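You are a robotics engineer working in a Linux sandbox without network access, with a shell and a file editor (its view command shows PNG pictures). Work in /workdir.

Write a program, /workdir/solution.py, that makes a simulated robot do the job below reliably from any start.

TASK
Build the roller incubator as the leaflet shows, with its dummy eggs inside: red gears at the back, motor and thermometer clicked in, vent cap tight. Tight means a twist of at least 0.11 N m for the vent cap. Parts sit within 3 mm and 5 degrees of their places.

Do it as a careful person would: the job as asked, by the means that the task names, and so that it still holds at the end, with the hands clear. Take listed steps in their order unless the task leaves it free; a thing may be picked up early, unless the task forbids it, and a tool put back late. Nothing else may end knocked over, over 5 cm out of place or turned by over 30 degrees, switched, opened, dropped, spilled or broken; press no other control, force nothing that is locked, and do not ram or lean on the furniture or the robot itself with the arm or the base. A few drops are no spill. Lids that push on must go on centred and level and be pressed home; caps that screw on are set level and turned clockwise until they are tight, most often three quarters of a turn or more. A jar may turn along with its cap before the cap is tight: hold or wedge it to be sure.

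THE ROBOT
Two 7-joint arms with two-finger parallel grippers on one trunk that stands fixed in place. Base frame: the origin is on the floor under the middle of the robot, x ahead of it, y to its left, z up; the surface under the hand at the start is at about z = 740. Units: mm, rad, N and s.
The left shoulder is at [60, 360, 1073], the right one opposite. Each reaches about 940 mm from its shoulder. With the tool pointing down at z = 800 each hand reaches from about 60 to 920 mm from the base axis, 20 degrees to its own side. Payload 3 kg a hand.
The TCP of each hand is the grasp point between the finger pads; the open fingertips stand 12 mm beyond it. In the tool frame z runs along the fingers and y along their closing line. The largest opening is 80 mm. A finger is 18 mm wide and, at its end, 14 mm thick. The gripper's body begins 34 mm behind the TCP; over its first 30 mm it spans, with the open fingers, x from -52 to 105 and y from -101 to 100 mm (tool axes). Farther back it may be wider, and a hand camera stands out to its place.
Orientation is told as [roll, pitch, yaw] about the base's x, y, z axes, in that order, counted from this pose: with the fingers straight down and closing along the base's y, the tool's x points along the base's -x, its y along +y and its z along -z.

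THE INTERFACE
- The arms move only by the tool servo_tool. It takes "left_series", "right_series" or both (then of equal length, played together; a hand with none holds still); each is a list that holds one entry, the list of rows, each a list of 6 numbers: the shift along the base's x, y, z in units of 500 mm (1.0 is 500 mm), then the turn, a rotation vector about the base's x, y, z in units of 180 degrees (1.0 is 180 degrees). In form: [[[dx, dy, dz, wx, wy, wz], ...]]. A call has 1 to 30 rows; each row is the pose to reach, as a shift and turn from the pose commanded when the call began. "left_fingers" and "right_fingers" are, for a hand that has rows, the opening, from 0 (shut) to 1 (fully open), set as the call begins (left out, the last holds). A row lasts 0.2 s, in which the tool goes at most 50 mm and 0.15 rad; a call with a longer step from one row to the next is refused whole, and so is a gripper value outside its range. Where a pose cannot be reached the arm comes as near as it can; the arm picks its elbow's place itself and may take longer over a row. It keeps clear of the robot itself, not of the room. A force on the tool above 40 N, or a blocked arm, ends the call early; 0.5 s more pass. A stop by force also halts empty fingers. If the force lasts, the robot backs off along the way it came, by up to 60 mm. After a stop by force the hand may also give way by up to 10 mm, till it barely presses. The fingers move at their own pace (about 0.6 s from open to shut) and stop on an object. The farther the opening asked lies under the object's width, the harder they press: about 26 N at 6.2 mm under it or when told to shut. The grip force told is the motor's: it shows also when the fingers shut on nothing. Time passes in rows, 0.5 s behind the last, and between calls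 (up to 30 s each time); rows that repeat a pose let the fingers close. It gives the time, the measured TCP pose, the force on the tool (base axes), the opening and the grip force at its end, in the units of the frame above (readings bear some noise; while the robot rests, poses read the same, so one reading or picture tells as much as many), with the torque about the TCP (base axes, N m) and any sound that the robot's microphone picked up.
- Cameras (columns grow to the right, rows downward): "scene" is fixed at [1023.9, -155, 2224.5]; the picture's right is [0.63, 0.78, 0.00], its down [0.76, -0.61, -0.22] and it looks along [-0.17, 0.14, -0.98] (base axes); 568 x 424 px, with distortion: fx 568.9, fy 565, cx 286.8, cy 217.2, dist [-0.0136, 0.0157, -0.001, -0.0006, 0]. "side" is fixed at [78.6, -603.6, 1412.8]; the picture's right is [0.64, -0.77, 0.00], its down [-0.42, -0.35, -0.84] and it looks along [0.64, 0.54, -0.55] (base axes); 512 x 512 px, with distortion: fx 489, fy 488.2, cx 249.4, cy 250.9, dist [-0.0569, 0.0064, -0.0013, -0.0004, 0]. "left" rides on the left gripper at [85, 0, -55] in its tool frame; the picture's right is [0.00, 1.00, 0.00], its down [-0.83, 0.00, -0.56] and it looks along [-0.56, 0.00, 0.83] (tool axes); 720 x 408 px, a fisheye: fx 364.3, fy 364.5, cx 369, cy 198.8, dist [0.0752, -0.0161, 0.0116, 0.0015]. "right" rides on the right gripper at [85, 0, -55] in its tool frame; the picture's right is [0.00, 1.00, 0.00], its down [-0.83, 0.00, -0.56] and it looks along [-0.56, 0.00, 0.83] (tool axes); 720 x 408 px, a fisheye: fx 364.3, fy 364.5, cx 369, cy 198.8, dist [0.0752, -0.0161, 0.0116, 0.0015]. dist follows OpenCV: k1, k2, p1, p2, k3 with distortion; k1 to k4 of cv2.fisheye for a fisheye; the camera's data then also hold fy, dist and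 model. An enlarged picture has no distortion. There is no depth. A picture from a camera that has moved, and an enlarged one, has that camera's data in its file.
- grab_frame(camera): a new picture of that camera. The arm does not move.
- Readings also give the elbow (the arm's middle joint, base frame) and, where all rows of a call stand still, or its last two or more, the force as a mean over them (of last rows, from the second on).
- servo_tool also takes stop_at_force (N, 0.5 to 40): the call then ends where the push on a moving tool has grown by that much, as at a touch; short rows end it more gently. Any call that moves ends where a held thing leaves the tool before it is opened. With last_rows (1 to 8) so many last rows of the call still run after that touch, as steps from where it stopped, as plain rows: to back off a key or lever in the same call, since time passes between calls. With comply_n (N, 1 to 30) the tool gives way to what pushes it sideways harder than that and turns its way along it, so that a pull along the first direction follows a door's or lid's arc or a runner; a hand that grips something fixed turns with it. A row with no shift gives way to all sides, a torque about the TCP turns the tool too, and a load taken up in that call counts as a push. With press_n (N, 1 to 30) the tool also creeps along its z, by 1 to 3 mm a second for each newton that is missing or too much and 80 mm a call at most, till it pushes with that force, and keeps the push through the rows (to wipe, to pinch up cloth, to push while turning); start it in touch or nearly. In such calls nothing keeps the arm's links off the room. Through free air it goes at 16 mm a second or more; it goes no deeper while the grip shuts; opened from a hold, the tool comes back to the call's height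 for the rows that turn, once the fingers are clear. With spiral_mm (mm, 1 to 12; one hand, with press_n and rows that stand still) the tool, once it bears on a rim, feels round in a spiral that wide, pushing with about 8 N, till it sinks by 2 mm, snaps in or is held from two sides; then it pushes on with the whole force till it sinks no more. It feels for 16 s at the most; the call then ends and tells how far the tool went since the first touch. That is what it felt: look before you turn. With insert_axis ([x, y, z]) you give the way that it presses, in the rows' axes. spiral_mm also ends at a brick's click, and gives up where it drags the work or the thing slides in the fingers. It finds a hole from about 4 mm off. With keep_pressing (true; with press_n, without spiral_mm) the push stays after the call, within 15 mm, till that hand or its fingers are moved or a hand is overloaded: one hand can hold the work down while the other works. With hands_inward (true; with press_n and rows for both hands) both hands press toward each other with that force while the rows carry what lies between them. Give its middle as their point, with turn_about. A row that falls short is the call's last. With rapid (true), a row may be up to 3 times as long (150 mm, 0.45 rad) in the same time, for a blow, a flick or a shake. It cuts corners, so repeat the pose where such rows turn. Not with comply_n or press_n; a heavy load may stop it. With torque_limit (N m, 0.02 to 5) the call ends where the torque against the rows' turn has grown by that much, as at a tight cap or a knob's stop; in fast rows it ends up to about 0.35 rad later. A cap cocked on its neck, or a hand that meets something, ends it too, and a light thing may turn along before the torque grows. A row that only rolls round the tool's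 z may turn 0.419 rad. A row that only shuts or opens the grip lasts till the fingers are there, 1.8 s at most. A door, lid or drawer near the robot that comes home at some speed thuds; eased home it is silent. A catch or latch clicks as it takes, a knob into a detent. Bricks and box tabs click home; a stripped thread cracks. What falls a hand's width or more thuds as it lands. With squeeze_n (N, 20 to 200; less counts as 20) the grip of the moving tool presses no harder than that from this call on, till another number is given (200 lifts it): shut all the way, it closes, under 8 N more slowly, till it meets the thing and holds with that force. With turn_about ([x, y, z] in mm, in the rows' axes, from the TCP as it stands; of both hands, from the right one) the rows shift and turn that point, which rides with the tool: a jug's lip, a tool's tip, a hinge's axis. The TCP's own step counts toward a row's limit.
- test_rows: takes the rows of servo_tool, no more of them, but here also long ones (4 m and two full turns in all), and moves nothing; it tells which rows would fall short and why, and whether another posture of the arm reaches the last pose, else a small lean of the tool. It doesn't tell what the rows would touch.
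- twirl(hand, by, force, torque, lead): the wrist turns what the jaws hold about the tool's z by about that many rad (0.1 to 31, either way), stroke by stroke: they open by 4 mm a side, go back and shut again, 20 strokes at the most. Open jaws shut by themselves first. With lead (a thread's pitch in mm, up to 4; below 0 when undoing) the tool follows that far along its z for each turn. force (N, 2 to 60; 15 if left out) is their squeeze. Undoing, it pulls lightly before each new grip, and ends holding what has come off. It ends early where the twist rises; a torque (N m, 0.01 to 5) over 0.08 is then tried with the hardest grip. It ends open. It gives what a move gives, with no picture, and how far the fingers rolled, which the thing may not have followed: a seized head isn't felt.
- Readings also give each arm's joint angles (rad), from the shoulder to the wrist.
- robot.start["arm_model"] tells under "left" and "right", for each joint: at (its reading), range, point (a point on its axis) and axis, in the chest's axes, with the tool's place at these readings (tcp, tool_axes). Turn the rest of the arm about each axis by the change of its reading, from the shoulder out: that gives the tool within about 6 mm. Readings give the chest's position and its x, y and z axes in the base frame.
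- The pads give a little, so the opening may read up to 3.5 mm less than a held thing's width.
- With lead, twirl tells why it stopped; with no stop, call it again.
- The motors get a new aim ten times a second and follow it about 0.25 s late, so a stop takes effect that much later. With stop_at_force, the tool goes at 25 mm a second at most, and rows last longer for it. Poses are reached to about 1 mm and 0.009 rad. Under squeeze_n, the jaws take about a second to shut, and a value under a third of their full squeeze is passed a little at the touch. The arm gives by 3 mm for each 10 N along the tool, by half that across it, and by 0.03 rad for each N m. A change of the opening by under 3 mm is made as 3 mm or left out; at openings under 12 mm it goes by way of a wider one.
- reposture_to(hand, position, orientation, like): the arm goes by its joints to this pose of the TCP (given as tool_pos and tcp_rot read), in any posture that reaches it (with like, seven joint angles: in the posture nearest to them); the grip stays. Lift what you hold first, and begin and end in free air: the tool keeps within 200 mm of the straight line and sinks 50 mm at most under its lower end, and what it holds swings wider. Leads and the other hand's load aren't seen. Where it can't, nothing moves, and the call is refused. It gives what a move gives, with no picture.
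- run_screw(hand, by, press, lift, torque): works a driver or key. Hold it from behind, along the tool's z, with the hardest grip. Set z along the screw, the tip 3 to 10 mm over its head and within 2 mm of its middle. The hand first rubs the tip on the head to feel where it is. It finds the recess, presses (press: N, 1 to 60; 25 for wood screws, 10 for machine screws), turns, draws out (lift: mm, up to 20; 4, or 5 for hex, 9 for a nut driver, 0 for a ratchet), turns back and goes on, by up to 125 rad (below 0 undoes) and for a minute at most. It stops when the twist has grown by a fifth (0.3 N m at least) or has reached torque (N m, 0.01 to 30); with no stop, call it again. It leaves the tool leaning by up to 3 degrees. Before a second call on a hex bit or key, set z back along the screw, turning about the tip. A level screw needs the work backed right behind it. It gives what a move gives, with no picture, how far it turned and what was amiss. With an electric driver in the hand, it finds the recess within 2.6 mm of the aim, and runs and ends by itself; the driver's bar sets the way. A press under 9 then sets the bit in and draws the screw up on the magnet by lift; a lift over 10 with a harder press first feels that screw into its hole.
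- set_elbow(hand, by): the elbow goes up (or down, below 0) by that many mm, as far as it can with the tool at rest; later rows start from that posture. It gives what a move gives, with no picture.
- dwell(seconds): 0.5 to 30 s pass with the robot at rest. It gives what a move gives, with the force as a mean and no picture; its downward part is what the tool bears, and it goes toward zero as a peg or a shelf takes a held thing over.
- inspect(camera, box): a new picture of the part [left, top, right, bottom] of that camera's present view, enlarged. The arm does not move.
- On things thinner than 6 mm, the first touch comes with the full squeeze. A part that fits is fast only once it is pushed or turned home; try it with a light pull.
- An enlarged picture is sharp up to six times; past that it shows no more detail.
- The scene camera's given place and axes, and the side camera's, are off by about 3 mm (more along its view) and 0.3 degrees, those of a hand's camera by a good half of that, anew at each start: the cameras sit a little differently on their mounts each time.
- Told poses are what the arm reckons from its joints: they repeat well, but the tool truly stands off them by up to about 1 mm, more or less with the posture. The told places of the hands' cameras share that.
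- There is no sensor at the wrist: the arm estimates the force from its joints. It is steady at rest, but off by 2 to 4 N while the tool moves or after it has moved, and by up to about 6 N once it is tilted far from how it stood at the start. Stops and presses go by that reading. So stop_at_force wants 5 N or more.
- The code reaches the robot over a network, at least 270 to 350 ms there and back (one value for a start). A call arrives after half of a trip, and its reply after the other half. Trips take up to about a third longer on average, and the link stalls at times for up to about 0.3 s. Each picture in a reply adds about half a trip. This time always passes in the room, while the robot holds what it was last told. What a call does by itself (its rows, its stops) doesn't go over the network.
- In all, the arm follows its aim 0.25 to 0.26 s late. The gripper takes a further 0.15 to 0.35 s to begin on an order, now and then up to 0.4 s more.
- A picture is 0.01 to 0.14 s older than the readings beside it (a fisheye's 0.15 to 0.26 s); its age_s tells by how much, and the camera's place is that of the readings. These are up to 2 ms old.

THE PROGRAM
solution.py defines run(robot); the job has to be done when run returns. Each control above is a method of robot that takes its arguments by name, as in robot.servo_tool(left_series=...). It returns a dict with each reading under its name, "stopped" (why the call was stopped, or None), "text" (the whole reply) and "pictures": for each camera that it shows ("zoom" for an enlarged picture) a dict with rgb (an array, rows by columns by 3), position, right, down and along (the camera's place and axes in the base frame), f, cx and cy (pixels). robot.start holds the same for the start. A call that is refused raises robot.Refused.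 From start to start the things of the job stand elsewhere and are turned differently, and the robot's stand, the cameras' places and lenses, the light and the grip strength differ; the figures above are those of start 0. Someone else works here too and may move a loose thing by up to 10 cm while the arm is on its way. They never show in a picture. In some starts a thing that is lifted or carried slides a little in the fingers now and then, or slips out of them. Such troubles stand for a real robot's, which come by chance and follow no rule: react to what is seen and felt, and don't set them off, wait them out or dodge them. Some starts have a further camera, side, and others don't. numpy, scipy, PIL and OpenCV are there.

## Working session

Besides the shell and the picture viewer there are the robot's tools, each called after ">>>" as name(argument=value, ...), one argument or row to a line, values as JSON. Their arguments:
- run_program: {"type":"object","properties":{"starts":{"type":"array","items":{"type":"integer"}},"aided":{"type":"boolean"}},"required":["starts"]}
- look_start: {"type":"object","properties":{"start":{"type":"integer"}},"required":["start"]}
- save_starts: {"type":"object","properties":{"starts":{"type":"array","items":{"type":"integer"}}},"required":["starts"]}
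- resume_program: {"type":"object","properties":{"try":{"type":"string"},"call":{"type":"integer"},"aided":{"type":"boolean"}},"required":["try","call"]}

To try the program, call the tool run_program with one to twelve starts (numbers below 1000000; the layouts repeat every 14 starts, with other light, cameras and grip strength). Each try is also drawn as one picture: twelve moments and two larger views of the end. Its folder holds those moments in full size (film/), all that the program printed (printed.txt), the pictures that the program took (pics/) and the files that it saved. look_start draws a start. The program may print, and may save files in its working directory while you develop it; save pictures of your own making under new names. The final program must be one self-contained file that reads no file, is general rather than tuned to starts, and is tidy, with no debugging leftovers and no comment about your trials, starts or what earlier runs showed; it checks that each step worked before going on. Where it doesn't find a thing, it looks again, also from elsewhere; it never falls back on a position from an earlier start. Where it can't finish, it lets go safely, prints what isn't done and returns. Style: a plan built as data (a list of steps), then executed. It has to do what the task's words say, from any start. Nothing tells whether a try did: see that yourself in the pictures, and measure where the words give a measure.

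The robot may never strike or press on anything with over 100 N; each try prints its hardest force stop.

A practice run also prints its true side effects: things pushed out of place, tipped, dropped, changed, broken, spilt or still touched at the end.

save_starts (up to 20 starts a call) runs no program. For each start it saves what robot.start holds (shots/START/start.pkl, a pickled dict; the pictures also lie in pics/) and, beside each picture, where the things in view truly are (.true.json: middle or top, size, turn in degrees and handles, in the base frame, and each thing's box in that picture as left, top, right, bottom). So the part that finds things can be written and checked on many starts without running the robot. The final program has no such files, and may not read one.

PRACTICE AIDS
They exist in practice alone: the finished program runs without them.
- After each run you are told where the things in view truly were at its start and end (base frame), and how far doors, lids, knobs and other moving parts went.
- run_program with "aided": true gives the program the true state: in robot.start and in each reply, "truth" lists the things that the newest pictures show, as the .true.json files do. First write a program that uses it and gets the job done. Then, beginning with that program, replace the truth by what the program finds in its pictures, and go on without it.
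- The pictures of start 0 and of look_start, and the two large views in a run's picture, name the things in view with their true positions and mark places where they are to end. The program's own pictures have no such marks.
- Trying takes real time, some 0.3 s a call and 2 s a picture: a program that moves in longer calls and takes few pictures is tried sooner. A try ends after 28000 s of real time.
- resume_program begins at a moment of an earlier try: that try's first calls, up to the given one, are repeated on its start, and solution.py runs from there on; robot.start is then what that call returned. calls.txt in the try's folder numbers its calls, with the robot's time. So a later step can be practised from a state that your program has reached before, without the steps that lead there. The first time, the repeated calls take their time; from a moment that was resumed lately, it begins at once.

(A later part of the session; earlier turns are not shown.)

```bash
cd /workdir; cat src/h_job.py
```

```text
# ---------------------------------------------------------------- handling

NUDGES = [np.array((x, y, 0.0)) for x, y in ((0, 0), (1.5, 1.5), (-1.5, -1.5), (1.5, -1.5))]
CAP_TWIST, CAP_PITCH = 0.17, 2.5
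LANDMARKS = Kind("base", [Solid(s.kind, "clear" if s.colour in ("yellow", "brass") else s.colour, s.frame, s.half, s.bore)
                          for s in BASE.solids])


def raised(tool, by):
    """The tool drawn up, straight as far as the fingers' closing line allows."""
    return shifted(tool, unit(Z - tool[:3, 1] * tool[2, 1]) * by)


def above(arm, tool):
    return arm.T[2, 3] - tool[2, 3]


def gripping(hop):
    """Whether the fingers still have the thing between them."""
    return hop.arm.width > hop.grip.width - min(4.5, hop.grip.width / 2)


def on_course(hop, home):
    return gripping(hop) and np.linalg.norm((hop.arm.T - home)[:2, 3]) < 8


class Handler(Bench):
    def pick(self, thing, hop):
        """Grip the thing and lift it clear; False if it is not where the plan took it to be."""
        arm, grip = hop.arm, hop.grip
        self.travel(arm, shifted(raised(thing.T @ hop.pick @ grip.T, 25), Z * (HOVER - 25)), opening=OPEN)
        if not self.still_there(arm, thing):
            return False
        tool = thing.T @ hop.pick @ grip.T
        arm.fingers(grip.width + 2 * hop.pick_play)
        arm.move(raised(tool, 25))
        stopped = arm.move(tool, stop_at_force=7)["stopped"]
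        if gap(arm.T, tool)[0] > 3.5:
            raise Trouble(f"the fingers met something on their way to the {thing.kind.name}")
        if stopped:
            arm.move(shifted(arm.T, Z))
        arm.fingers(0)
        note("  grip", bool(stopped), arm.T[:3, 3] - tool[:3, 3], arm.width, grip.width, arm.reading("force"))
        if not gripping(hop) or arm.width > grip.width + 1.5:
            raise Trouble(f"the fingers missed the {thing.kind.name}")
        held = pose(apply(inv(arm.T), tool[:3, 3]) * [1, 0, 1]) @ inv(grip.T)
        thing.hold = Hold(self.look(arm), thing.kind, held, self.bodies(thing))
        arm.go(shifted(arm.T, Z * 25), pace=12)
        return True

    def let_go(self, arm, opening):
        """Open the fingers this far, or less if they catch on something, and draw the hand up; then open them fully."""
        before = arm.width
        if arm.fingers(opening) < opening - 2.5:
            arm.fingers((before + arm.width) / 2)
        arm.move(raised(arm.T, 25), pace=12)
        arm.move(shifted(arm.T, Z * (HOVER - 25)))
        arm.fingers(OPEN)

    def aim(self, thing, hop, site=None):
        """The tool pose that brings the held thing to the hop's end, by a fresh look at the thing and at the site."""
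        arm, target = hop.arm, hop.put
        if not gripping(hop):
            raise Trouble(f"the {thing.kind.name} slipped out")
        picture = self.look(arm)
        thing.hold.follow(picture)
        thing.T = picture.tool @ thing.hold.T
        note("  truth", thing)
        if site:
            kind = LANDMARKS if site.kind is BASE else site.kind
            seen = refine([picture], kind, site.T, (0.5, 0.5, 0.1, 1e-4, 1e-4, 0.001), self.bodies(site), coarse=2)
            note("  site", round(seen.score, 2), seen.T[:3, 3] - site.T[:3, 3])
            if seen.score > 0.3:
                target = seen.T @ inv(site.T) @ target
        return target @ inv(thing.hold.T)

    def set_down(self, thing, hop):
        """Put the held thing down, loose, at the hop's end."""
        self.travel(hop.arm, shifted(hop.put @ inv(thing.hold.T), Z * 22), thing)
        tool = self.aim(thing, hop)
        hop.arm.go(shifted(tool, Z * 10))
        hop.arm.move(shifted(tool, -Z * 3), stop_at_force=6)
        note("  set", hop.arm.T[:3, 3] - tool[:3, 3], hop.arm.reading("force"), hop.arm.width)
        thing.T, thing.hold = hop.put, None
        self.let_go(hop.arm, hop.grip.width + 2 * hop.put_play)
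        self.still_there(hop.arm, thing)

    def install(self, thing, hop, step):
        """Lower the held thing into its seat, make it fast as the step says, let go and check it."""
        arm, site = hop.arm, self.of(step.on)[0]
        self.travel(arm, shifted(hop.put @ inv(thing.hold.T), Z * (step.entry + 20)), thing)
        for nudge in NUDGES:
            tool, arm.clicks = shifted(self.aim(thing, hop, site), nudge), 0
            arm.go(shifted(tool, Z * (step.entry + 8)))
            arm.move(shifted(tool, -Z * 3), pace=3, stop_at_force=6)
            note("  set", arm.T[:3, 3] - tool[:3, 3], arm.reading("force"), arm.width)
            for _ in range(2):
                if step.short < above(arm, tool) < step.entry + 5 and on_course(hop, tool):
                    arm.feel(10, 4)
                    note("  felt", arm.T[:3, 3] - tool[:3, 3], rotvec(arm.T @ inv(tool)) / DEG, arm.reading("force"))
            if above(arm, tool) <= step.short:
                break
            arm.go(shifted(arm.T, Z * (step.entry + 20 - above(arm, tool))), pace=12)
        else:
            raise Trouble(f"the {thing.kind.name} won't go in")
        thing.T, thing.hold = hop.put, None
        thing.done = step.finish(self, thing, hop, tool)
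        if not thing.done:
            raise Trouble(f"the {thing.kind.name} does not sit right")

    def leave(self, thing, hop, home):
        """Let go of the seated thing; it has to be seen at its place."""
        self.let_go(hop.arm, hop.grip.width + 2 * hop.put_play)
        return self.in_place(hop.arm, thing)

    def click(self, thing, hop, home):
        """Press the seated thing down till it is heard to click: in the grip, then harder, with the fingertips on its top."""
        arm = hop.arm
        for spiral in (2.5, 4, 4):
            if not arm.clicks and on_course(hop, home):
                arm.feel(30, spiral)
                note("  press", arm.T[:3, 3] - home[:3, 3], rotvec(arm.T @ inv(home)) / DEG, arm.reading("force"))
        astray = not on_course(hop, home)
        self.let_go(arm, hop.grip.width + 2 * hop.put_play)
        if arm.clicks or astray:
            return arm.clicks > 0
        tips, top = apply(home, finger_points(0)), apply(thing.T, Z * skin(thing.kind, 5)[:, 2].max())
        tool = shifted(home, top - tips[tips[:, 2] < tips[:, 2].min() + 1].mean(0))
        arm.fingers(0)
        arm.go(shifted(tool, Z * 25))
        arm.move(shifted(tool, -Z * 14), stop_at_force=33)
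        note("  push", arm.T[:3, 3] - tool[:3, 3], arm.reading("force"))
        down = above(arm, tool) < 1
        self.let_go(arm, 0)
        return arm.clicks > 0 or down and self.in_place(arm, thing)

    def screw(self, thing, hop, home):
        """Turn the seated cap till it is tight. If it binds before it has run down its thread, it is cocked: undo it."""
        arm, rolled, bound = hop.arm, 0.0, False
        for _ in range(4):
            reply = arm.call("twirl", hand=arm.name, by=12, force=20, torque=CAP_TWIST, lead=CAP_PITCH)
            rolled, bound = rolled + abs(reply["fingers rolled"]), "torque" in (reply["stopped"] or "")
            note("  twirl", arm.T[:3, 3] - home[:3, 3], arm.reading("torque"), reply["fingers rolled"])
            if reply["stopped"]:
                break
        tight = bound and rolled > 3 * math.pi
        if not tight:
            arm.call("twirl", hand=arm.name, by=-min(rolled + 6, 30), force=20, lead=-CAP_PITCH)
        self.let_go(arm, hop.grip.width + 2 * hop.put_play)
        return tight

    def in_place(self, arm, thing):
        """Whether the pictures show the thing at its place: one from where the hand stands, or else close ones."""
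        for views in (lambda: [self.look(arm)], lambda: self.close_views(thing.kind, thing.T)):
            pictures = views()
            spread = (1, 1, 0.1, 0.005, 0.005, 0.02) if len(pictures) == 1 else (1.5, 1.5, 1, 0.02, 0.02, 0.02)
            seen = sight(pictures, thing.kind, thing.T, spread, self.bodies(thing), coarse=1.5)
            far, turn = difference(thing.kind, seen.T, thing.T)
            note("  left", round(seen.score, 2), seen.T[:3, 3] - thing.T[:3, 3], rotvec(seen.T @ inv(thing.T)) / DEG)
            note("  truth", thing)
            if seen.score > (SURE if len(pictures) == 1 else LIKELY) and far < 2.5 and turn < 4 * DEG:
                thing.T = seen.T
                return True
        return False

    def slide(self, thing, drag):
        """Draw the thing over the table with a fingertip on its top."""
        arm, before = drag.arm, thing.T
        self.travel(arm, shifted(drag.tool, Z * HOVER), opening=OPEN)
        if not self.still_there(arm, thing):
            return
        tool = shifted(drag.tool, middle(thing.kind, thing.T) - middle(thing.kind, before))
        arm.fingers(drag.opening)
        arm.move(shifted(tool, Z * 10))
        arm.move(shifted(tool, -Z * 4), stop_at_force=6)
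        note("  touch", arm.T[:3, 3] - tool[:3, 3], arm.reading("force"))
        arm.move(arm.T, shifted(arm.T, drag.way), pace=8, press_n=7, insert_axis=[0, 0, -1])
        note("  slid", drag.way, arm.T[:3, 3] - tool[:3, 3], arm.reading("force"))
        self.let_go(arm, drag.opening)
        thing.T = shifted(thing.T, drag.way)
        self.still_there(arm, thing)

    def make(self, thing, move, step=None):
        """Carry out a drag or a hop. If it goes wrong, free the hand and find the thing again."""
        origin = thing.T
        try:
            if isinstance(move, Drag):
                self.slide(thing, move)
            elif self.pick(thing, move):
                origin = thing.T
                self.install(thing, move, step) if move.last else self.set_down(thing, move)
                thing.setbacks[:] = 0
        except Trouble as trouble:
            print(f"Trying again, as {trouble}.")
            self.free_hand(thing, move, origin)
            self.find(thing, [thing.T])

    def free_hand(self, thing, move, origin):
        """After a move has gone wrong: put the thing back if it is still held, or note where it fell; open the hand."""
        arm = move.arm
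        if thing.hold:
            arm.fingers(0)
        if isinstance(move, Hop) and (not thing.hold or gripping(move)):
            thing.setbacks[move.choice] += 1
        if thing.hold and gripping(move):
            try:
                self.set_down(thing, move._replace(put=origin @ move.pick, put_play=move.pick_play))
            except Trouble:
                if thing.hold and arm.fingers(0) and gripping(move):
                    raise
        if thing.hold:
            thing.T, thing.hold = shifted(origin, (arm.T[:3, 3] - middle(thing.kind, origin)) * [1, 1, 0]), None
        if arm.width < OPEN - 3:
            self.let_go(arm, arm.width if isinstance(move, Drag) else move.grip.width + 2 * move.pick_play)

    def next_move(self, things, goal, straight):
        """The cheapest thing to take toward the goal, with its first hop, or failing that a drag; or None."""
        reliefs = {thing: self.relief(thing) for thing in things}
        planners = (lambda t, r: r.route(self.arms, t, [goal], (), straight),
                    lambda t, r: r.route(self.arms, t, [goal], r.stations(self.arms, t), straight),
                    lambda t, r: None if r.can_hold(self.arms, t.kind, t.T) else r.drag(self.arms, t.kind, t.T))
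        for planner, bearable in zip(planners, (10, np.inf, np.inf)):
            moves = [(thing, planner(thing, relief)) for thing, relief in reliefs.items()]
            moves = [(thing, move) for thing, move in moves if move and move.cost < bearable]
            if moves:
                return min(moves, key=lambda pair: pair[1].cost)
        for thing, other in itertools.product(things, self.things):
            if other.kind.grips and not other.done and 0 < gap(other.T, thing.T)[0] < 300:
                freed = self.relief(thing, other)
                if freed.can_hold(self.arms, thing.kind, thing.T) and planners[1](thing, freed):
                    move = self.aside(other, lambda places: [gap(T, thing.T)[0] > 320 for T in places])
                    if move:
                        return other, move
        return None

    def aside(self, thing, suit):
        """A move that takes the thing, the same side up, toward one of the free places that `suit` approves of."""
        relief = self.relief(thing)
        places = [T for T in relief.stations(self.arms, thing) if same_side_up(thing.kind, T, thing.T)]
        places = [T for T, suits in zip(places, suit(places) if places else ()) if suits]
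        hop = places and relief.route(self.arms, thing, places)
        if hop:
            return hop._replace(last=False)
        return None if relief.can_hold(self.arms, thing.kind, thing.T) else relief.drag(self.arms, thing.kind, thing.T)

    def fit(self, step):
        """Bring one part to its place."""
        things, doubts = [thing for thing in self.of(step.kind) if not thing.done], 2
        for _ in range(14):
            found = self.next_move(things, self.goal(step), step.kind is CAP)
            if found:
                note("move", *found)
                self.make(*found, step)
            elif doubts:
                doubts -= 1
                for thing in things:
                    self.find(thing, [thing.T])
            else:
                raise Trouble(f"there is no way to bring the {step.kind.name}")
            if any(thing.done for thing in things):
                return
        raise Trouble(f"the {step.kind.name} did not get to its place")

    def fetch_early(self, plan):
        """Move aside those parts that the growing incubator would shut in."""
        for kind in dict.fromkeys(step.kind for step in plan):
            last = max(i for i, step in enumerate(plan) if step.kind is kind)
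            built = [Thing(step.kind, self.goal(step)) for step in plan[:last]]
            for thing in self.of(kind):
                gone = {step.kind for step in plan[:last + 1]}
                later = Relief(self.ground, built + [t for t in self.things if t.kind not in gone])
                for _ in range(8):
                    if later.can_hold(self.arms, kind, thing.T):
                        break
                    move = self.aside(thing, lambda places: later.holds(self.arms, kind, places)[0].min((1, 2)) < 2)
                    if not move:
                        break
                    note("early", thing, move)
                    self.make(thing, move)

    def stand_down(self):
        """Lower whatever a hand still holds till it bears, let go, and take both hands clear."""
        for arm in self.arms:
            try:
                if any(thing.hold for thing in self.things) and 2 < arm.width < OPEN - 3:
                    arm.move(shifted(arm.T, Z * (TABLE - arm.T[2, 3])), stop_at_force=6)
                    self.let_go(arm, arm.width + 10)
                self.park(arm)
            except (Trouble, self.robot.Refused) as trouble:
                print(f"The {arm.name} hand stays where it is, as {trouble}.")


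# ---------------------------------------------------------------- the job

# Each step: the part, what it goes on, where (mm, in that thing's frame), how deep it slides in,
# how much of that may be left to the finish, and how it is finished.
Step = namedtuple("Step", "kind on at entry short finish", defaults=(2, Handler.leave))
PLAN = [
    Step(POT, BASE, (-45, -92, 40), 10),
    Step(PAN, BASE, (-8, 26, 40), 6),
    Step(MOTOR, BASE, (45, -92, 40), 12, 10, Handler.click),
    *[Step(ROLLER, BASE, (0, y, 78), 13) for y in SLOTS],
    *[Step(BAR, BASE, (x, 26, 91), 9) for x in (68, -68)],
    *[Step(EGG, BASE, (x, y, 99.8), 4) for x, y in ((24.3, 26), (-30.5, 70), (-30.5, -18))],
    Step(COVER, BASE, (0, 0, 40), 10),
    Step(THERMOMETER, COVER, (0, -92, 98), 28, 24, Handler.click),
    Step(CAP, COVER, (0, 92, 91), 10, 7.7, Handler.screw),
]


def run(robot):
    handler, to_do = Handler(robot), list(PLAN)
    try:
        handler.survey()
        handler.fetch_early(PLAN)
        while to_do:
            handler.fit(to_do[0])
            to_do.pop(0)
        print("The incubator is built.")
    except (Trouble, robot.Refused) as trouble:
        print(f"Giving up, as {trouble}. Not fitted: {', '.join(step.kind.name for step in to_do)}.")
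    finally:
        handler.stand_down()
```

```bash
cd /workdir; cat src/f_plan.py
```

```text
# ---------------------------------------------------------------- room to move, and routes

MAP_LOW, MAP_HIGH = np.array([300, -780]), np.array([1150, 820])
TALL = TABLE + 280
STEEPEST = 62 * DEG

# How far each finger opens beyond the thing, how much room it wants beside it (mm), and what that costs.
OPENINGS = ((10, 6, 0.0), (5, 3, 0.4), (2.5, 2, 1.2), (1.7, 1, 2.5))

Hop = namedtuple("Hop", "cost arm grip choice pick pick_play put put_play last")
Drag = namedtuple("Drag", "cost arm tool opening way")


class Thing:
    """A thing on the table: its pose T, its Hold while it is in a hand, and how often each arm's grips have failed on it."""

    def __init__(self, kind, T):
        self.kind, self.T, self.hold, self.done = kind, T, None, False
        self.setbacks, self.confirmed, self.drawn = np.zeros((2, len(kind.grips))), None, None

    @property
    def body(self):
        return self.kind.solids, self.T

    def patch(self):
        """The corner cell and the heights of this thing on the map."""
        if self.drawn is None or self.drawn[0] is not self.T:
            points = apply(self.T, skin(self.kind, 10))
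            low = np.maximum(np.floor(points.min(0)[:2]) - 2, MAP_LOW)
            heights = top_view(*self.body, grid(low, points.max(0) + 2, 1.0))[0]
            self.drawn = self.T, (low - MAP_LOW).astype(int), heights.astype(np.float32)
        return self.drawn[1:]


def finger_points(width, play=0.0):
    """Points on the fingers in the tool's frame, as they sweep from this width outward by `play`."""
    rings = ((12, 9, 14), (3, 9, 14), (-6, 9, 14), (-12, 10.5, 18), (-18, 10.5, 22), (-24, 10.5, 26), (-34, 10.5, 26))
    return np.array([(x, s * (width / 2 + y), z) for z, half, thick in rings for s in (-1, 1)
                     for x in (-half, 0, half) for y in np.linspace(0, thick + play, 4)])


def fingertips(offsets, yaw_step, lean_step):
    """Tool poses that touch the origin with the lowest edge of a fingertip, this far along the closing line."""
    return np.array([tool_pose((0, 0, 0), yaw * DEG, lean * DEG) @ pose((9 * np.sign(lean), offset, -12)) for offset in offsets
                     for yaw in range(0, 360, yaw_step) for lean in range(-40, 41, lean_step)])


def flat_spots(kind, T):
    """Points spread over the level parts of a thing's top."""
    local = skin(kind, 6)
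    lattice = np.stack(np.meshgrid(*np.linspace(local.min(0) + 2.7, local.max(0) - 2.7, 5).T), -1).reshape(-1, 3)
    spots = np.unique(np.round(apply(T, lattice) * [1, 1, 0], 1), axis=0)
    heights = top_view(kind.solids, T, spots[:, None] + 2 * np.array([0 * X, X, -X, Y, -Y]))[0]
    spots[:, 2] = heights[:, 0]
    return spots[(heights.min(1) > heights.max(1) - 1) & (heights[:, 0] > TABLE)]


def spread_over(poses, points):
    """These points of a frame, at each of the poses."""
    return points @ poses[:, :3, :3].transpose(0, 2, 1) + poses[:, None, :3, 3]


def cells(points):
    index = np.clip(np.round(points[..., :2] - MAP_LOW), 0, MAP_HIGH - MAP_LOW - 1).astype(int)
    return index[..., 0], index[..., 1]


def ground_map(pictures, things):
    """The map without the things: the table top, nan in the open air round it, and rising where it is hidden.

    Furniture beside the table may mirror its colour, so only the nearer side edge is trusted, on both sides of the base.
    """
    floor, votes = grid(MAP_LOW, MAP_HIGH, 5.0, TABLE), 0
    for picture in pictures:
        uv = picture.project(floor)
        votes = votes + picture.shows(uv) * np.where(likeness("table", picture.sample(uv, picture.tint)) > 0.5, 1.5, -1)
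    known = np.uint8(Relief(np.full(MAP_HIGH - MAP_LOW, TABLE, np.float32), things).height > TABLE)[::5, ::5]
    top = cv2.morphologyEx(np.uint8(votes > 0) | known, cv2.MORPH_OPEN, np.ones((3, 3)))
    labels = cv2.connectedComponents(top)[1]
    top = labels == np.bincount(labels[top > 0]).argmax()
    base = (things[0].T[1, 3] - MAP_LOW[1]) / 5
    half = np.abs(np.median([np.flatnonzero(row)[[0, -1]] for row in top if row.any()], 0) - base).min()
    right, left = int(base - half), int(base + half)
    behind = np.arange(len(top))[:, None] >= np.median(top.argmax(0)[right:left]) + 1
    hidden = np.uint8(behind & ~top & (cv2.dilate(known, np.ones((15, 15))) == 0))
    labels = cv2.connectedComponents(cv2.morphologyEx(hidden, cv2.MORPH_OPEN, np.ones((3, 3))))[1]
    hidden = np.isin(labels, labels[-1][labels[-1] > 0])
    ground = np.where(behind, np.minimum(TABLE + hidden * (10 + 20 * np.cumsum(hidden, 0, dtype=int)), TALL), np.nan)
    outside = np.maximum(right - np.arange(top.shape[1]), np.arange(top.shape[1]) - left)
    ground[:, outside > -3], ground[:, outside > 10] = np.nan, TALL
    return np.kron(ground, np.ones((5, 5))).astype(np.float32)


class Relief:
    """How high things stand over each square millimetre."""

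    def __init__(self, ground, things):
        self.height, self.grown = np.nan_to_num(ground, nan=TABLE), {}
        for thing in things:
            (i, j), patch = thing.patch()
            part = self.height[i:i + patch.shape[0], j:j + patch.shape[1]]
            np.maximum(part, patch[:part.shape[0], :part.shape[1]], out=part)
        self.room = cv2.distanceTransform(np.uint8((self.height <= TABLE) & ~np.isnan(ground)), cv2.DIST_L2, 5)

    def above(self, points, margin):
        """How far these points lie above all that stands within `margin` beside them."""
        if margin not in self.grown:
            shape = cv2.MORPH_ELLIPSE if margin < 8 else cv2.MORPH_RECT
            self.grown[margin] = cv2.dilate(self.height, cv2.getStructuringElement(shape, (2 * margin + 1,) * 2))
        return points[..., 2] - self.grown[margin][cells(points)]

    def clearance(self, poses, points, margin):
        """For each pose, the least of `above` over these points of its frame."""
        return np.concatenate([self.above(spread_over(poses[i:i + 500], points), margin).min(1)
                               for i in range(0, len(poses) + 1, 500)])

    def effort(self, arm, tools):
        """The cost of each tool pose; inf where the arm can't reach it or more than its fingers would touch."""
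        if len(tools) > 4000:
            return np.concatenate([self.effort(arm, tools[i:i + 4000]) for i in range(0, len(tools), 4000)])
        cost, angles, links = arm.postures(tools)
        cost += np.where((self.above(links, 45) > (75, 75, 75, 50)).all(1), 0, np.inf) + 2 * (self.above(links[:, 3], 110) < 30)
        fit = np.flatnonzero(np.isfinite(cost))
        cost[fit] += np.where(self.clearance(tools[fit], HAND, 5) > 3, 0, np.inf)
        fit = np.flatnonzero(np.isfinite(cost))
        cost[fit] += 0.8 * (self.clearance(tools[fit], HAND, 14) < 5)
        return cost + 0.1 * np.abs(angles[:, 6]) + 3 * (1 + tools[:, 2, 2])

    def holds(self, arms, kind, places):
        """By place, arm and grip: the cost of holding the thing there, its best turn, and the fingers' play."""
        tools = np.array(places)[:, None, None] @ np.array(kind.turns) @ np.array([g.T for g in kind.grips])[:, None]
        widths = np.broadcast_to(np.array([g.width for g in kind.grips])[:, None], tools.shape[:3])
        upright = (np.abs(tools[..., 2, 1]) < 0.4) & (tools[..., 2, 2] < -math.cos(STEEPEST))
        fingers, play = np.full(tools.shape[:3], np.inf), np.zeros(tools.shape[:3])
        for width in np.unique(widths):
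            left = upright & (widths == width)
            for extra, margin, cost in OPENINGS[::-1]:
                extra = min(extra, kind.play, (OPEN - width) / 2)
                left[left] = self.clearance(tools[left], finger_points(width, extra), margin) > 1
                fingers[left], play[left] = cost + 8 * np.abs(tools[left][:, 2, 1]), extra
        costs, free = np.stack([fingers] * len(arms), 1), np.isfinite(fingers)
        for k, arm in enumerate(arms):
            costs[:, k][free] += self.effort(arm, tools[free])
        turn = costs.argmin(-1)
        return costs.min(-1), turn, np.take_along_axis(play[:, None], turn[..., None], -1)[..., 0]

    def stations(self, arms, thing, count=8):
        """Places on the bare table where a thing can be put down to be gripped anew."""
        kind, spots = thing.kind, grid(MAP_LOW, MAP_HIGH, 20.0, TABLE).reshape(-1, 3)
        rests = kind.rests[:2] + [rest for rest in kind.rests[2:] if same_side_up(kind, rest, thing.T)]
        far = np.sort([np.linalg.norm((spots - arm.shoulder)[:, :2], axis=1) for arm in arms], 0)
        room = self.room[cells(spots)]
        worth = np.minimum(room, 90) - np.maximum(far[0] - 720, 0) / 2 + 15 * (far[1] < 780)
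        worth[room < kind.solids[0].half[:2].min() + 20] = -np.inf
        places, points = [], skin(kind, 10)
        for _ in range(count):
            spot = spots[worth.argmax()]
            worth[np.linalg.norm(spots - spot, axis=1) < 90] = -np.inf
            for rest in rests:
                places += [pose(spot, Z * yaw * DEG) @ rest for yaw in range(0, kind.sweep(rest), 15)]
        return [T for T in places if self.room[cells(apply(T, points))].min() > 10]

    def route(self, arms, thing, goals, stations=(), straight=False):
        """The first hop of the thing's cheapest way to one of the goals by way of any stations, or None.

        With `straight`, the hand has to arrive along the thing's own axis.
        """
        kind, places = thing.kind, [thing.T, *goals, *stations]
        costs, turn, play = self.holds(arms, kind, places)
        costs[[gap(T, thing.T)[0] < 40 and k not in range(1, len(goals) + 1) for k, T in enumerate(places)]] += 4 * thing.setbacks
        to_go = np.array([np.inf] + [0] * len(goals) + [np.inf] * len(stations))
        if straight:
            costs[to_go == 0] += [np.inf if g.T[2, 2] > -0.999 else 0 for g in kind.grips]
        for k, T in enumerate(stations, 1 + len(goals)):
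            costs[k] += (middle(kind, T)[2] - TABLE) / 20 + gap(T, thing.T)[0] / 800
        for _ in range(4):
            onward = costs[1:] + to_go[1:, None, None]
            total = costs + onward.min(0) + [g.cost + 3 for g in kind.grips]
            to_go = np.minimum(to_go, total.min((1, 2)))
        if not np.isfinite(to_go[0]):
            return None
        a, g = np.unravel_index(total[0].argmin(), total[0].shape)
        end = 1 + onward[:, a, g].argmin()
        return Hop(to_go[0], arms[a], kind.grips[g], (a, g), kind.turns[turn[0, a, g]], play[0, a, g],
                   places[end] @ kind.turns[turn[end, a, g]], play[end, a, g], end <= len(goals))

    def can_hold(self, arms, kind, T):
        return bool(np.isfinite(self.holds(arms, kind, [T])[0]).any())

    def slideways(self, arms, kind, T, own):
        """Costs and shifts by which a thing can slide over the table to where it can be gripped, or toward there."""
        points, ways = apply(T, skin(kind, 6)), [np.zeros(3)]
        room = np.clip(self.room[cells(points)].min() - 1.5, 0.5, 3)
        for heading, far in itertools.product(range(0, 360, 15), (20, 40, 70, 100, 140)):
            way = apply(pose(turn=Z * heading * DEG), X * far)
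            swept = cells(points + np.linspace(0, way, 15)[:, None])
            if np.all((self.room[swept] >= room) | (own.room[swept] < 1.5)):
                ways.append(way)
        apart = np.linalg.norm(np.array(ways)[:, None] - ways, axis=-1)
        costs = self.holds(arms, kind, [shifted(T, way) for way in ways])[0].min((1, 2)) + apart[0] / 40
        costs = (costs + apart / 8 + 4 * (apart > 0)).min(1)
        return [(costs[k], ways[k]) for k in np.argsort(costs) if costs[k] < costs[0] - 2]

    def drag(self, arms, kind, T):
        """How to slide a thing that can't be gripped, with a fingertip on its top; or None."""
        own = Relief(np.full_like(self.height, TABLE), [Thing(kind, T)])
        ways, spots = self.slideways(arms, kind, T, own), flat_spots(kind, T)

        def drags(arm, opening, tips):
            tools, touch = np.array([pose(spot) @ tips for spot in spots]).reshape(-1, 4, 4), np.repeat(spots, len(tips), 0)
            fingers = finger_points(opening)
            fit = np.flatnonzero((own.clearance(tools, fingers, 1) > -1) & (self.clearance(tools, fingers, 3) > 2))
            fit = fit[np.isfinite(self.effort(arm, tools[fit]))]
            fit = fit[np.isfinite(own.effort(arm, tools[fit]))]
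            tools, touch = tools[fit[::1 + len(fit) // 1500]], touch[fit[::1 + len(fit) // 1500]]
            lever = (touch - middle(kind, T)) * [1, 1, 0]
            for cost, way in ways if len(fit) else ():
                cost = cost + np.abs(lever @ np.cross(Z, unit(way))) / 8 + np.linalg.norm(lever, axis=1) / 30
                cost[np.isinf(top_view(kind.solids, T, touch + unit(way) * (touch[:, 2:] - TABLE) * 0.45)[0])] = np.inf
                for moved in [pose(way * share) @ tools for share in np.linspace(0, 1, 4)]:
                    cost += self.effort(arm, moved) * 0.4 + np.where(self.clearance(moved, fingers, 3) > 2, 0, np.inf)
                if np.isfinite(cost.min()):
                    yield Drag(cost.min(), arm, tools[cost.argmin()], opening, way)

        for opening, tips in ((0, fingertips([0], 20, 10)), (OPEN, fingertips([-OPEN / 2 - 7, OPEN / 2 + 7], 10, 5))):
            found = [drag for arm in arms for drag in itertools.islice(drags(arm, opening, tips), 10)]
            if found:
                return min(found, key=lambda drag: drag.cost)
        return None
```

```bash
cd /workdir; cat src/g_bench.py; cat runs/028_start207/printed.txt | tail -30 | cut -c1-400; sed -n 305,320p runs/028_start207/calls.txt | cut -c1-330
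```

```text
# ---------------------------------------------------------------- moving about and looking

HOVER = 70.0
PLAIN, SURE, LIKELY = 0.7, 0.62, 0.5
SEARCH_LOW, SEARCH_HIGH = np.array([520, -680]), np.array([1080, 780])
SLANTED, STEEP = (5, 15, -5, -15, -25), (30, 20)


class Bench:
    """The robot, and what it knows of the things on the table."""

    def __init__(self, robot):
        self.robot, self.readings = robot, dict(robot.start)
        self.arms = [Arm(robot, self.readings, name) for name in ("left", "right")]
        self.things, self.ground = [], np.full(MAP_HIGH - MAP_LOW, TABLE + 120, np.float32)
        self.sides = itertools.cycle((45, 70, 30))

    def of(self, kind):
        return [thing for thing in self.things if thing.kind is kind]

    def bodies(self, *without):
        return [thing.body for thing in self.things if thing not in without]

    def relief(self, *without):
        return Relief(self.ground, [thing for thing in self.things if thing not in without])

    def goal(self, step):
        site = self.of(step.on)[0]
        return (site.T if site.done or step.on is BASE else self.things[0].T @ pose(Z * 40)) @ pose(step.at)

    def seats(self, kind):
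        """The poses in which a thing of this kind sits in its holder or in the incubator."""
        return [holder.T @ seat for holder in self.things for part, seat in holder.kind.seats if part is kind] \
            + [self.goal(step) for step in PLAN if step.kind is kind]

    def park(self, arm):
        place = tool_pose((480, arm.side * 400, 1100))
        if not arm.at(place):
            self.glide(arm, place)

    def travel(self, arm, target, load=None, opening=None):
        """Park the other arm, and take this one to the target."""
        for other in self.arms:
            if other is not arm:
                self.park(other)
        self.glide(arm, target, load, opening)

    def glide(self, arm, target, load=None, opening=None):
        """Go to the target over all that is in the way; a load (a held thing) is carried no higher than need be."""
        start, relief = arm.T, self.relief(load)
        points = np.vstack([HAND, finger_points(0, 40)])
        lowest = TABLE + min(165, 60 + gap(start, target)[0] / 2)
        if load:
            points, lowest = np.vstack([HAND, finger_points(arm.width), apply(load.hold.T, skin(load.kind, 8))]), TABLE
        ways = []
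        for pull in (0, 60, 120, 180):
            bends = [shifted(T, -Z * T[2, 3]) for T in (start, *[shifted(T, -X * pull) for T in (start, target) if pull], target)]
            legs = [arm.between(A, B, 20) for A, B in zip(bends, bends[1:])]
            path, ends = np.array([bends[0]] + sum(legs, [])), np.cumsum([len(leg) for leg in legs])
            need = np.maximum(20 - relief.clearance(path, points, 14), lowest)
            slope = np.linspace(start[2, 3], min(start[2, 3], target[2, 3]) if load else target[2, 3], len(path))
            height, corners = 0, []
            for i, T in enumerate(path):
                if i in ends or (i and need[i:i + 2].max() > height):
                    corners.append(shifted(T, Z * max(height, slope[i])))
                if need[i:i + 2].max() > height:
                    height = need[i:i + 6].max() if load else need.max()
                    corners.append(shifted(T, Z * max(height, slope[i])))
            path[:, 2, 3] = np.maximum(height, slope)
            ways.append((height + pull * (2 if load else 0.5) + 30 * np.isinf(arm.postures(path)[0]).sum(), corners))
        arm.go(*min(ways, key=lambda way: way[0])[1], target, opening=opening)

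    def look(self, arm):
        picture = Picture(self.robot.grab_frame(camera=arm.name)["pictures"][arm.name], [(finger_shadow(arm.width), arm.T)])
        picture.tool, picture.arm = arm.T, arm
        picture.T = arm.camera(picture, arm.mount)
        return picture

    def view(self, arm, point, distance, sides, pitches=SLANTED):
        """A picture of the point from this far off, from the first of these sides and pitches (degrees) that is in reach."""
        heading, relief = math.atan2(*(point - arm.shoulder)[1::-1]), self.relief()
        for far, side, pitch in itertools.product(distance + np.arange(0, 240, 30), sides, pitches):
            T = tool_pose((0, 0, 0), heading + side * DEG, pitch * DEG)
            T[:3, 3] = point - apply(T, CAMERA_AT + CAMERA_ALONG * far)
            if np.isfinite(relief.effort(arm, shifted(T, -Z * 15)[None])[0]) and arm.reaches(T) \
                    and relief.clearance(T[None], finger_points(0, 40), 14)[0] > 20:
                try:
                    self.travel(arm, T, opening=OPEN)
                except Trouble as trouble:
                    print(f"Looking from short of the place meant, as {trouble}.")
                return [self.look(arm)]
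        return []

    def close_views(self, kind, T):
        """Pictures of a thing's place from both sides, not the same as last time, and from above."""
        point, far = middle(kind, T), 140 + 1.3 * np.linalg.norm(kind.solids[0].half[:2])
        arm, side = min(self.arms, key=lambda arm: np.linalg.norm(point - arm.shoulder)), next(self.sides)
        return self.view(arm, point, far, [-side]) + self.view(arm, point, far, [side]) \
            + self.view(arm, point, far + 30, (60, 0, 100, -60, -100, 130, -130), STEEP)

    def overview(self):
        """Pictures of the whole table from above."""
        pictures = []
        for arm in self.arms:
            for x, y, opening in ((690, 430, OPEN), (660, 200, 0)):
                self.travel(arm, tool_pose((x, arm.side * y, 1080), 0, 10 * DEG), opening=opening)
                pictures.append(self.look(arm))
        return pictures

    def search(self, pictures, kind, others, low=SEARCH_LOW, high=SEARCH_HIGH):
        """Sightings of a kind of thing on the bare table."""
        bare, large = Relief(self.ground, []), kind.solids[0].half.max() > 85
        return sightings(pictures, kind, low, high, others, lambda T: large or bare.above(middle(kind, T), 45) > -20)

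    def leads(self, pictures, thing):
        """Poses worth a closer look for the thing: good sightings, then spots that nothing explains, then poor sightings."""
        kind, others, bare = loaded(thing.kind), self.bodies(thing), Relief(self.ground, [])
        found = self.search(pictures, kind, others)[:3]
        odd = [pose(spot) @ kind.rests[0] for spot in odd_spots(pictures, SEARCH_LOW, SEARCH_HIGH, others)
               if bare.above(spot, 45) > -5 and bare.room[cells(spot)] > 15]
        note("leads", [(round(s.score, 2), s.T[:2, 3].round()) for s in found], [T[:2, 3] for T in odd])
        good = LIKELY if thing.kind.seats else PLAIN
        return [s.T for s in found if s.score > good] + odd[:3] + [s.T for s in found if 0.3 < s.score <= good]

    def survey(self):
        """Find the base, gauge the cameras on it, then find everything else."""
        for _ in range(2):
            pictures = self.overview()
            found = sightings(pictures, BASE, SEARCH_LOW, SEARCH_HIGH, count=2)
            if found and found[0].score > 0.4:
                break
        else:
            raise Trouble("the incubator's base is not to be seen")
        centre = apply(found[0].T, Z * 50)
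        for arm in self.arms[::-1]:
            pictures += [p for side, far in ((-55, 300), (0, 220), (55, 300)) for p in self.view(arm, centre, far, [side])]
        base = calibrate(self.arms, pictures, found[0].T)
        note("base", round(base.score, 2), base.T[:3, 3])
        self.things = [Thing(BASE, base.T)]
        self.ground = ground_map(pictures, self.things)
        doubtful = [kind for kind in KIT if not self.take_in(kind, pictures, False)]
        for kind in doubtful:
            self.take_in(kind, pictures, True)
        self.ground = ground_map(pictures, self.things)

    def take_in(self, kind, pictures, insist):
        """Add a thing of this kind and what it holds, if the pictures show it plainly or, insisting, close ones do."""
        found = self.search(pictures, loaded(kind), self.bodies())
        note(kind.name, [(round(s.score, 2), s.T[:2, 3].round()) for s in found[:2]])
        plain = bool(found) and found[0].score > PLAIN
        if plain or insist:
            thing = Thing(kind, found[0].T if found else self.things[0].T)
            self.things.append(thing)
            if not plain:
                self.ground = ground_map(pictures, self.things)
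                pictures += self.find(thing, self.leads(pictures, thing))
            for part, seat in kind.seats:
                T = thing.T @ seat
                self.things.append(Thing(part, sight(best_views(pictures, part, T), part, T, SEATED, self.bodies(), 1.5).T))
        return plain

    def spot(self, thing, lead):
        """Look closely round a pose; returns the best sighting of the thing there, and the pictures."""
        kind, others = loaded(thing.kind), self.bodies(thing)
        point = middle(kind, lead)
        pictures, low, high = self.close_views(kind, lead), point[:2] - 130, point[:2] + 130
        seats = [T for T in self.seats(kind) if gap(T, lead)[0] < 150 and not overlaps(kind, T, others)]
        found = self.search(pictures, kind, others, low, high) + [sight(pictures, kind, T, ON_TABLE, others) for T in [lead, *seats]]
        if max(s.score for s in found) < 0.75 and kind.grips:
            askew = [sight(pictures, kind, shifted(s.T, Z * up), ANYHOW, others, coarse=4)
                     for s in distinct(kind, found, 4) for up in (0, 5)]
            askew += sightings_askew(pictures, kind, low, high, others, self.relief(thing))
            note("  flat", [(round(s.score, 2), s.T[:3, 3].round()) for s in distinct(kind, found, 2)], "askew", [(round(s.score, 2), s.T[:3, 3].round()) for s in distinct(kind, askew, 2)])
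            found += [Sighting(score - (0.05 if at_rest(kind, T) else 0.12), T) for score, T in askew]
        return max(found, key=lambda s: s.score), pictures

    def find(self, thing, leads):
        """Look closely at the leads, then wherever else the whole table hints at the thing; returns the pictures."""
        def all_leads():
            yield from leads
            for _ in range(2):
                yield from self.leads(self.overview(), thing)

        best, pictures = LIKELY, []
        for lead in all_leads():
            seen, views = self.spot(thing, lead)
            note("find", thing.kind.name, round(seen.score, 2), middle(thing.kind, seen.T), seen.T[:3, 2])
            if seen.score > best:
                best, thing.T, pictures = seen.score, seen.T, views
                note("  truth", thing)
            if best > SURE:
                break
        if not pictures:
            raise Trouble(f"the {thing.kind.name} is not to be found")
        return pictures

    def still_there(self, arm, thing):
        """Take the thing's place afresh from this hand's camera; False if it is not where it was believed."""
        before = thing.T
        seen = sight([self.look(arm)], thing.kind, before, ON_TABLE, self.bodies(thing))
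        far, turn = difference(thing.kind, seen.T, before)
        note("  sees", thing.kind.name, round(seen.score, 2), seen.T[:3, 3] - before[:3, 3], round(turn / DEG, 1))
        unmoved = far < 4 and (turn < 4 * DEG or thing.kind is EGG)
        if seen.score > (0.55 if unmoved else 0.75):
            thing.T = seen.T
            return unmoved
        if thing.confirmed is before:
            return True
        self.find(thing, [before])
        if difference(thing.kind, thing.T, before)[0] < 3:
            thing.confirmed = thing.T
        return False

FAILED 8 357 Trouble('the keeper bar is not to be found')
305 676.9 s servo_tool
306 678.3 s servo_tool
307 680.4 s servo_tool
308 681.8 s servo_tool
309 682.1 s grab_frame
310 684.0 s servo_tool
311 689.5 s servo_tool
312 694.9 s servo_tool
313 697.0 s servo_tool
314 698.0 s servo_tool
315 699.5 s servo_tool
316 701.1 s servo_tool
317 702.7 s servo_tool
318 704.4 s servo_tool
319 708.1 s servo_tool
320 708.4 s grab_frame
```

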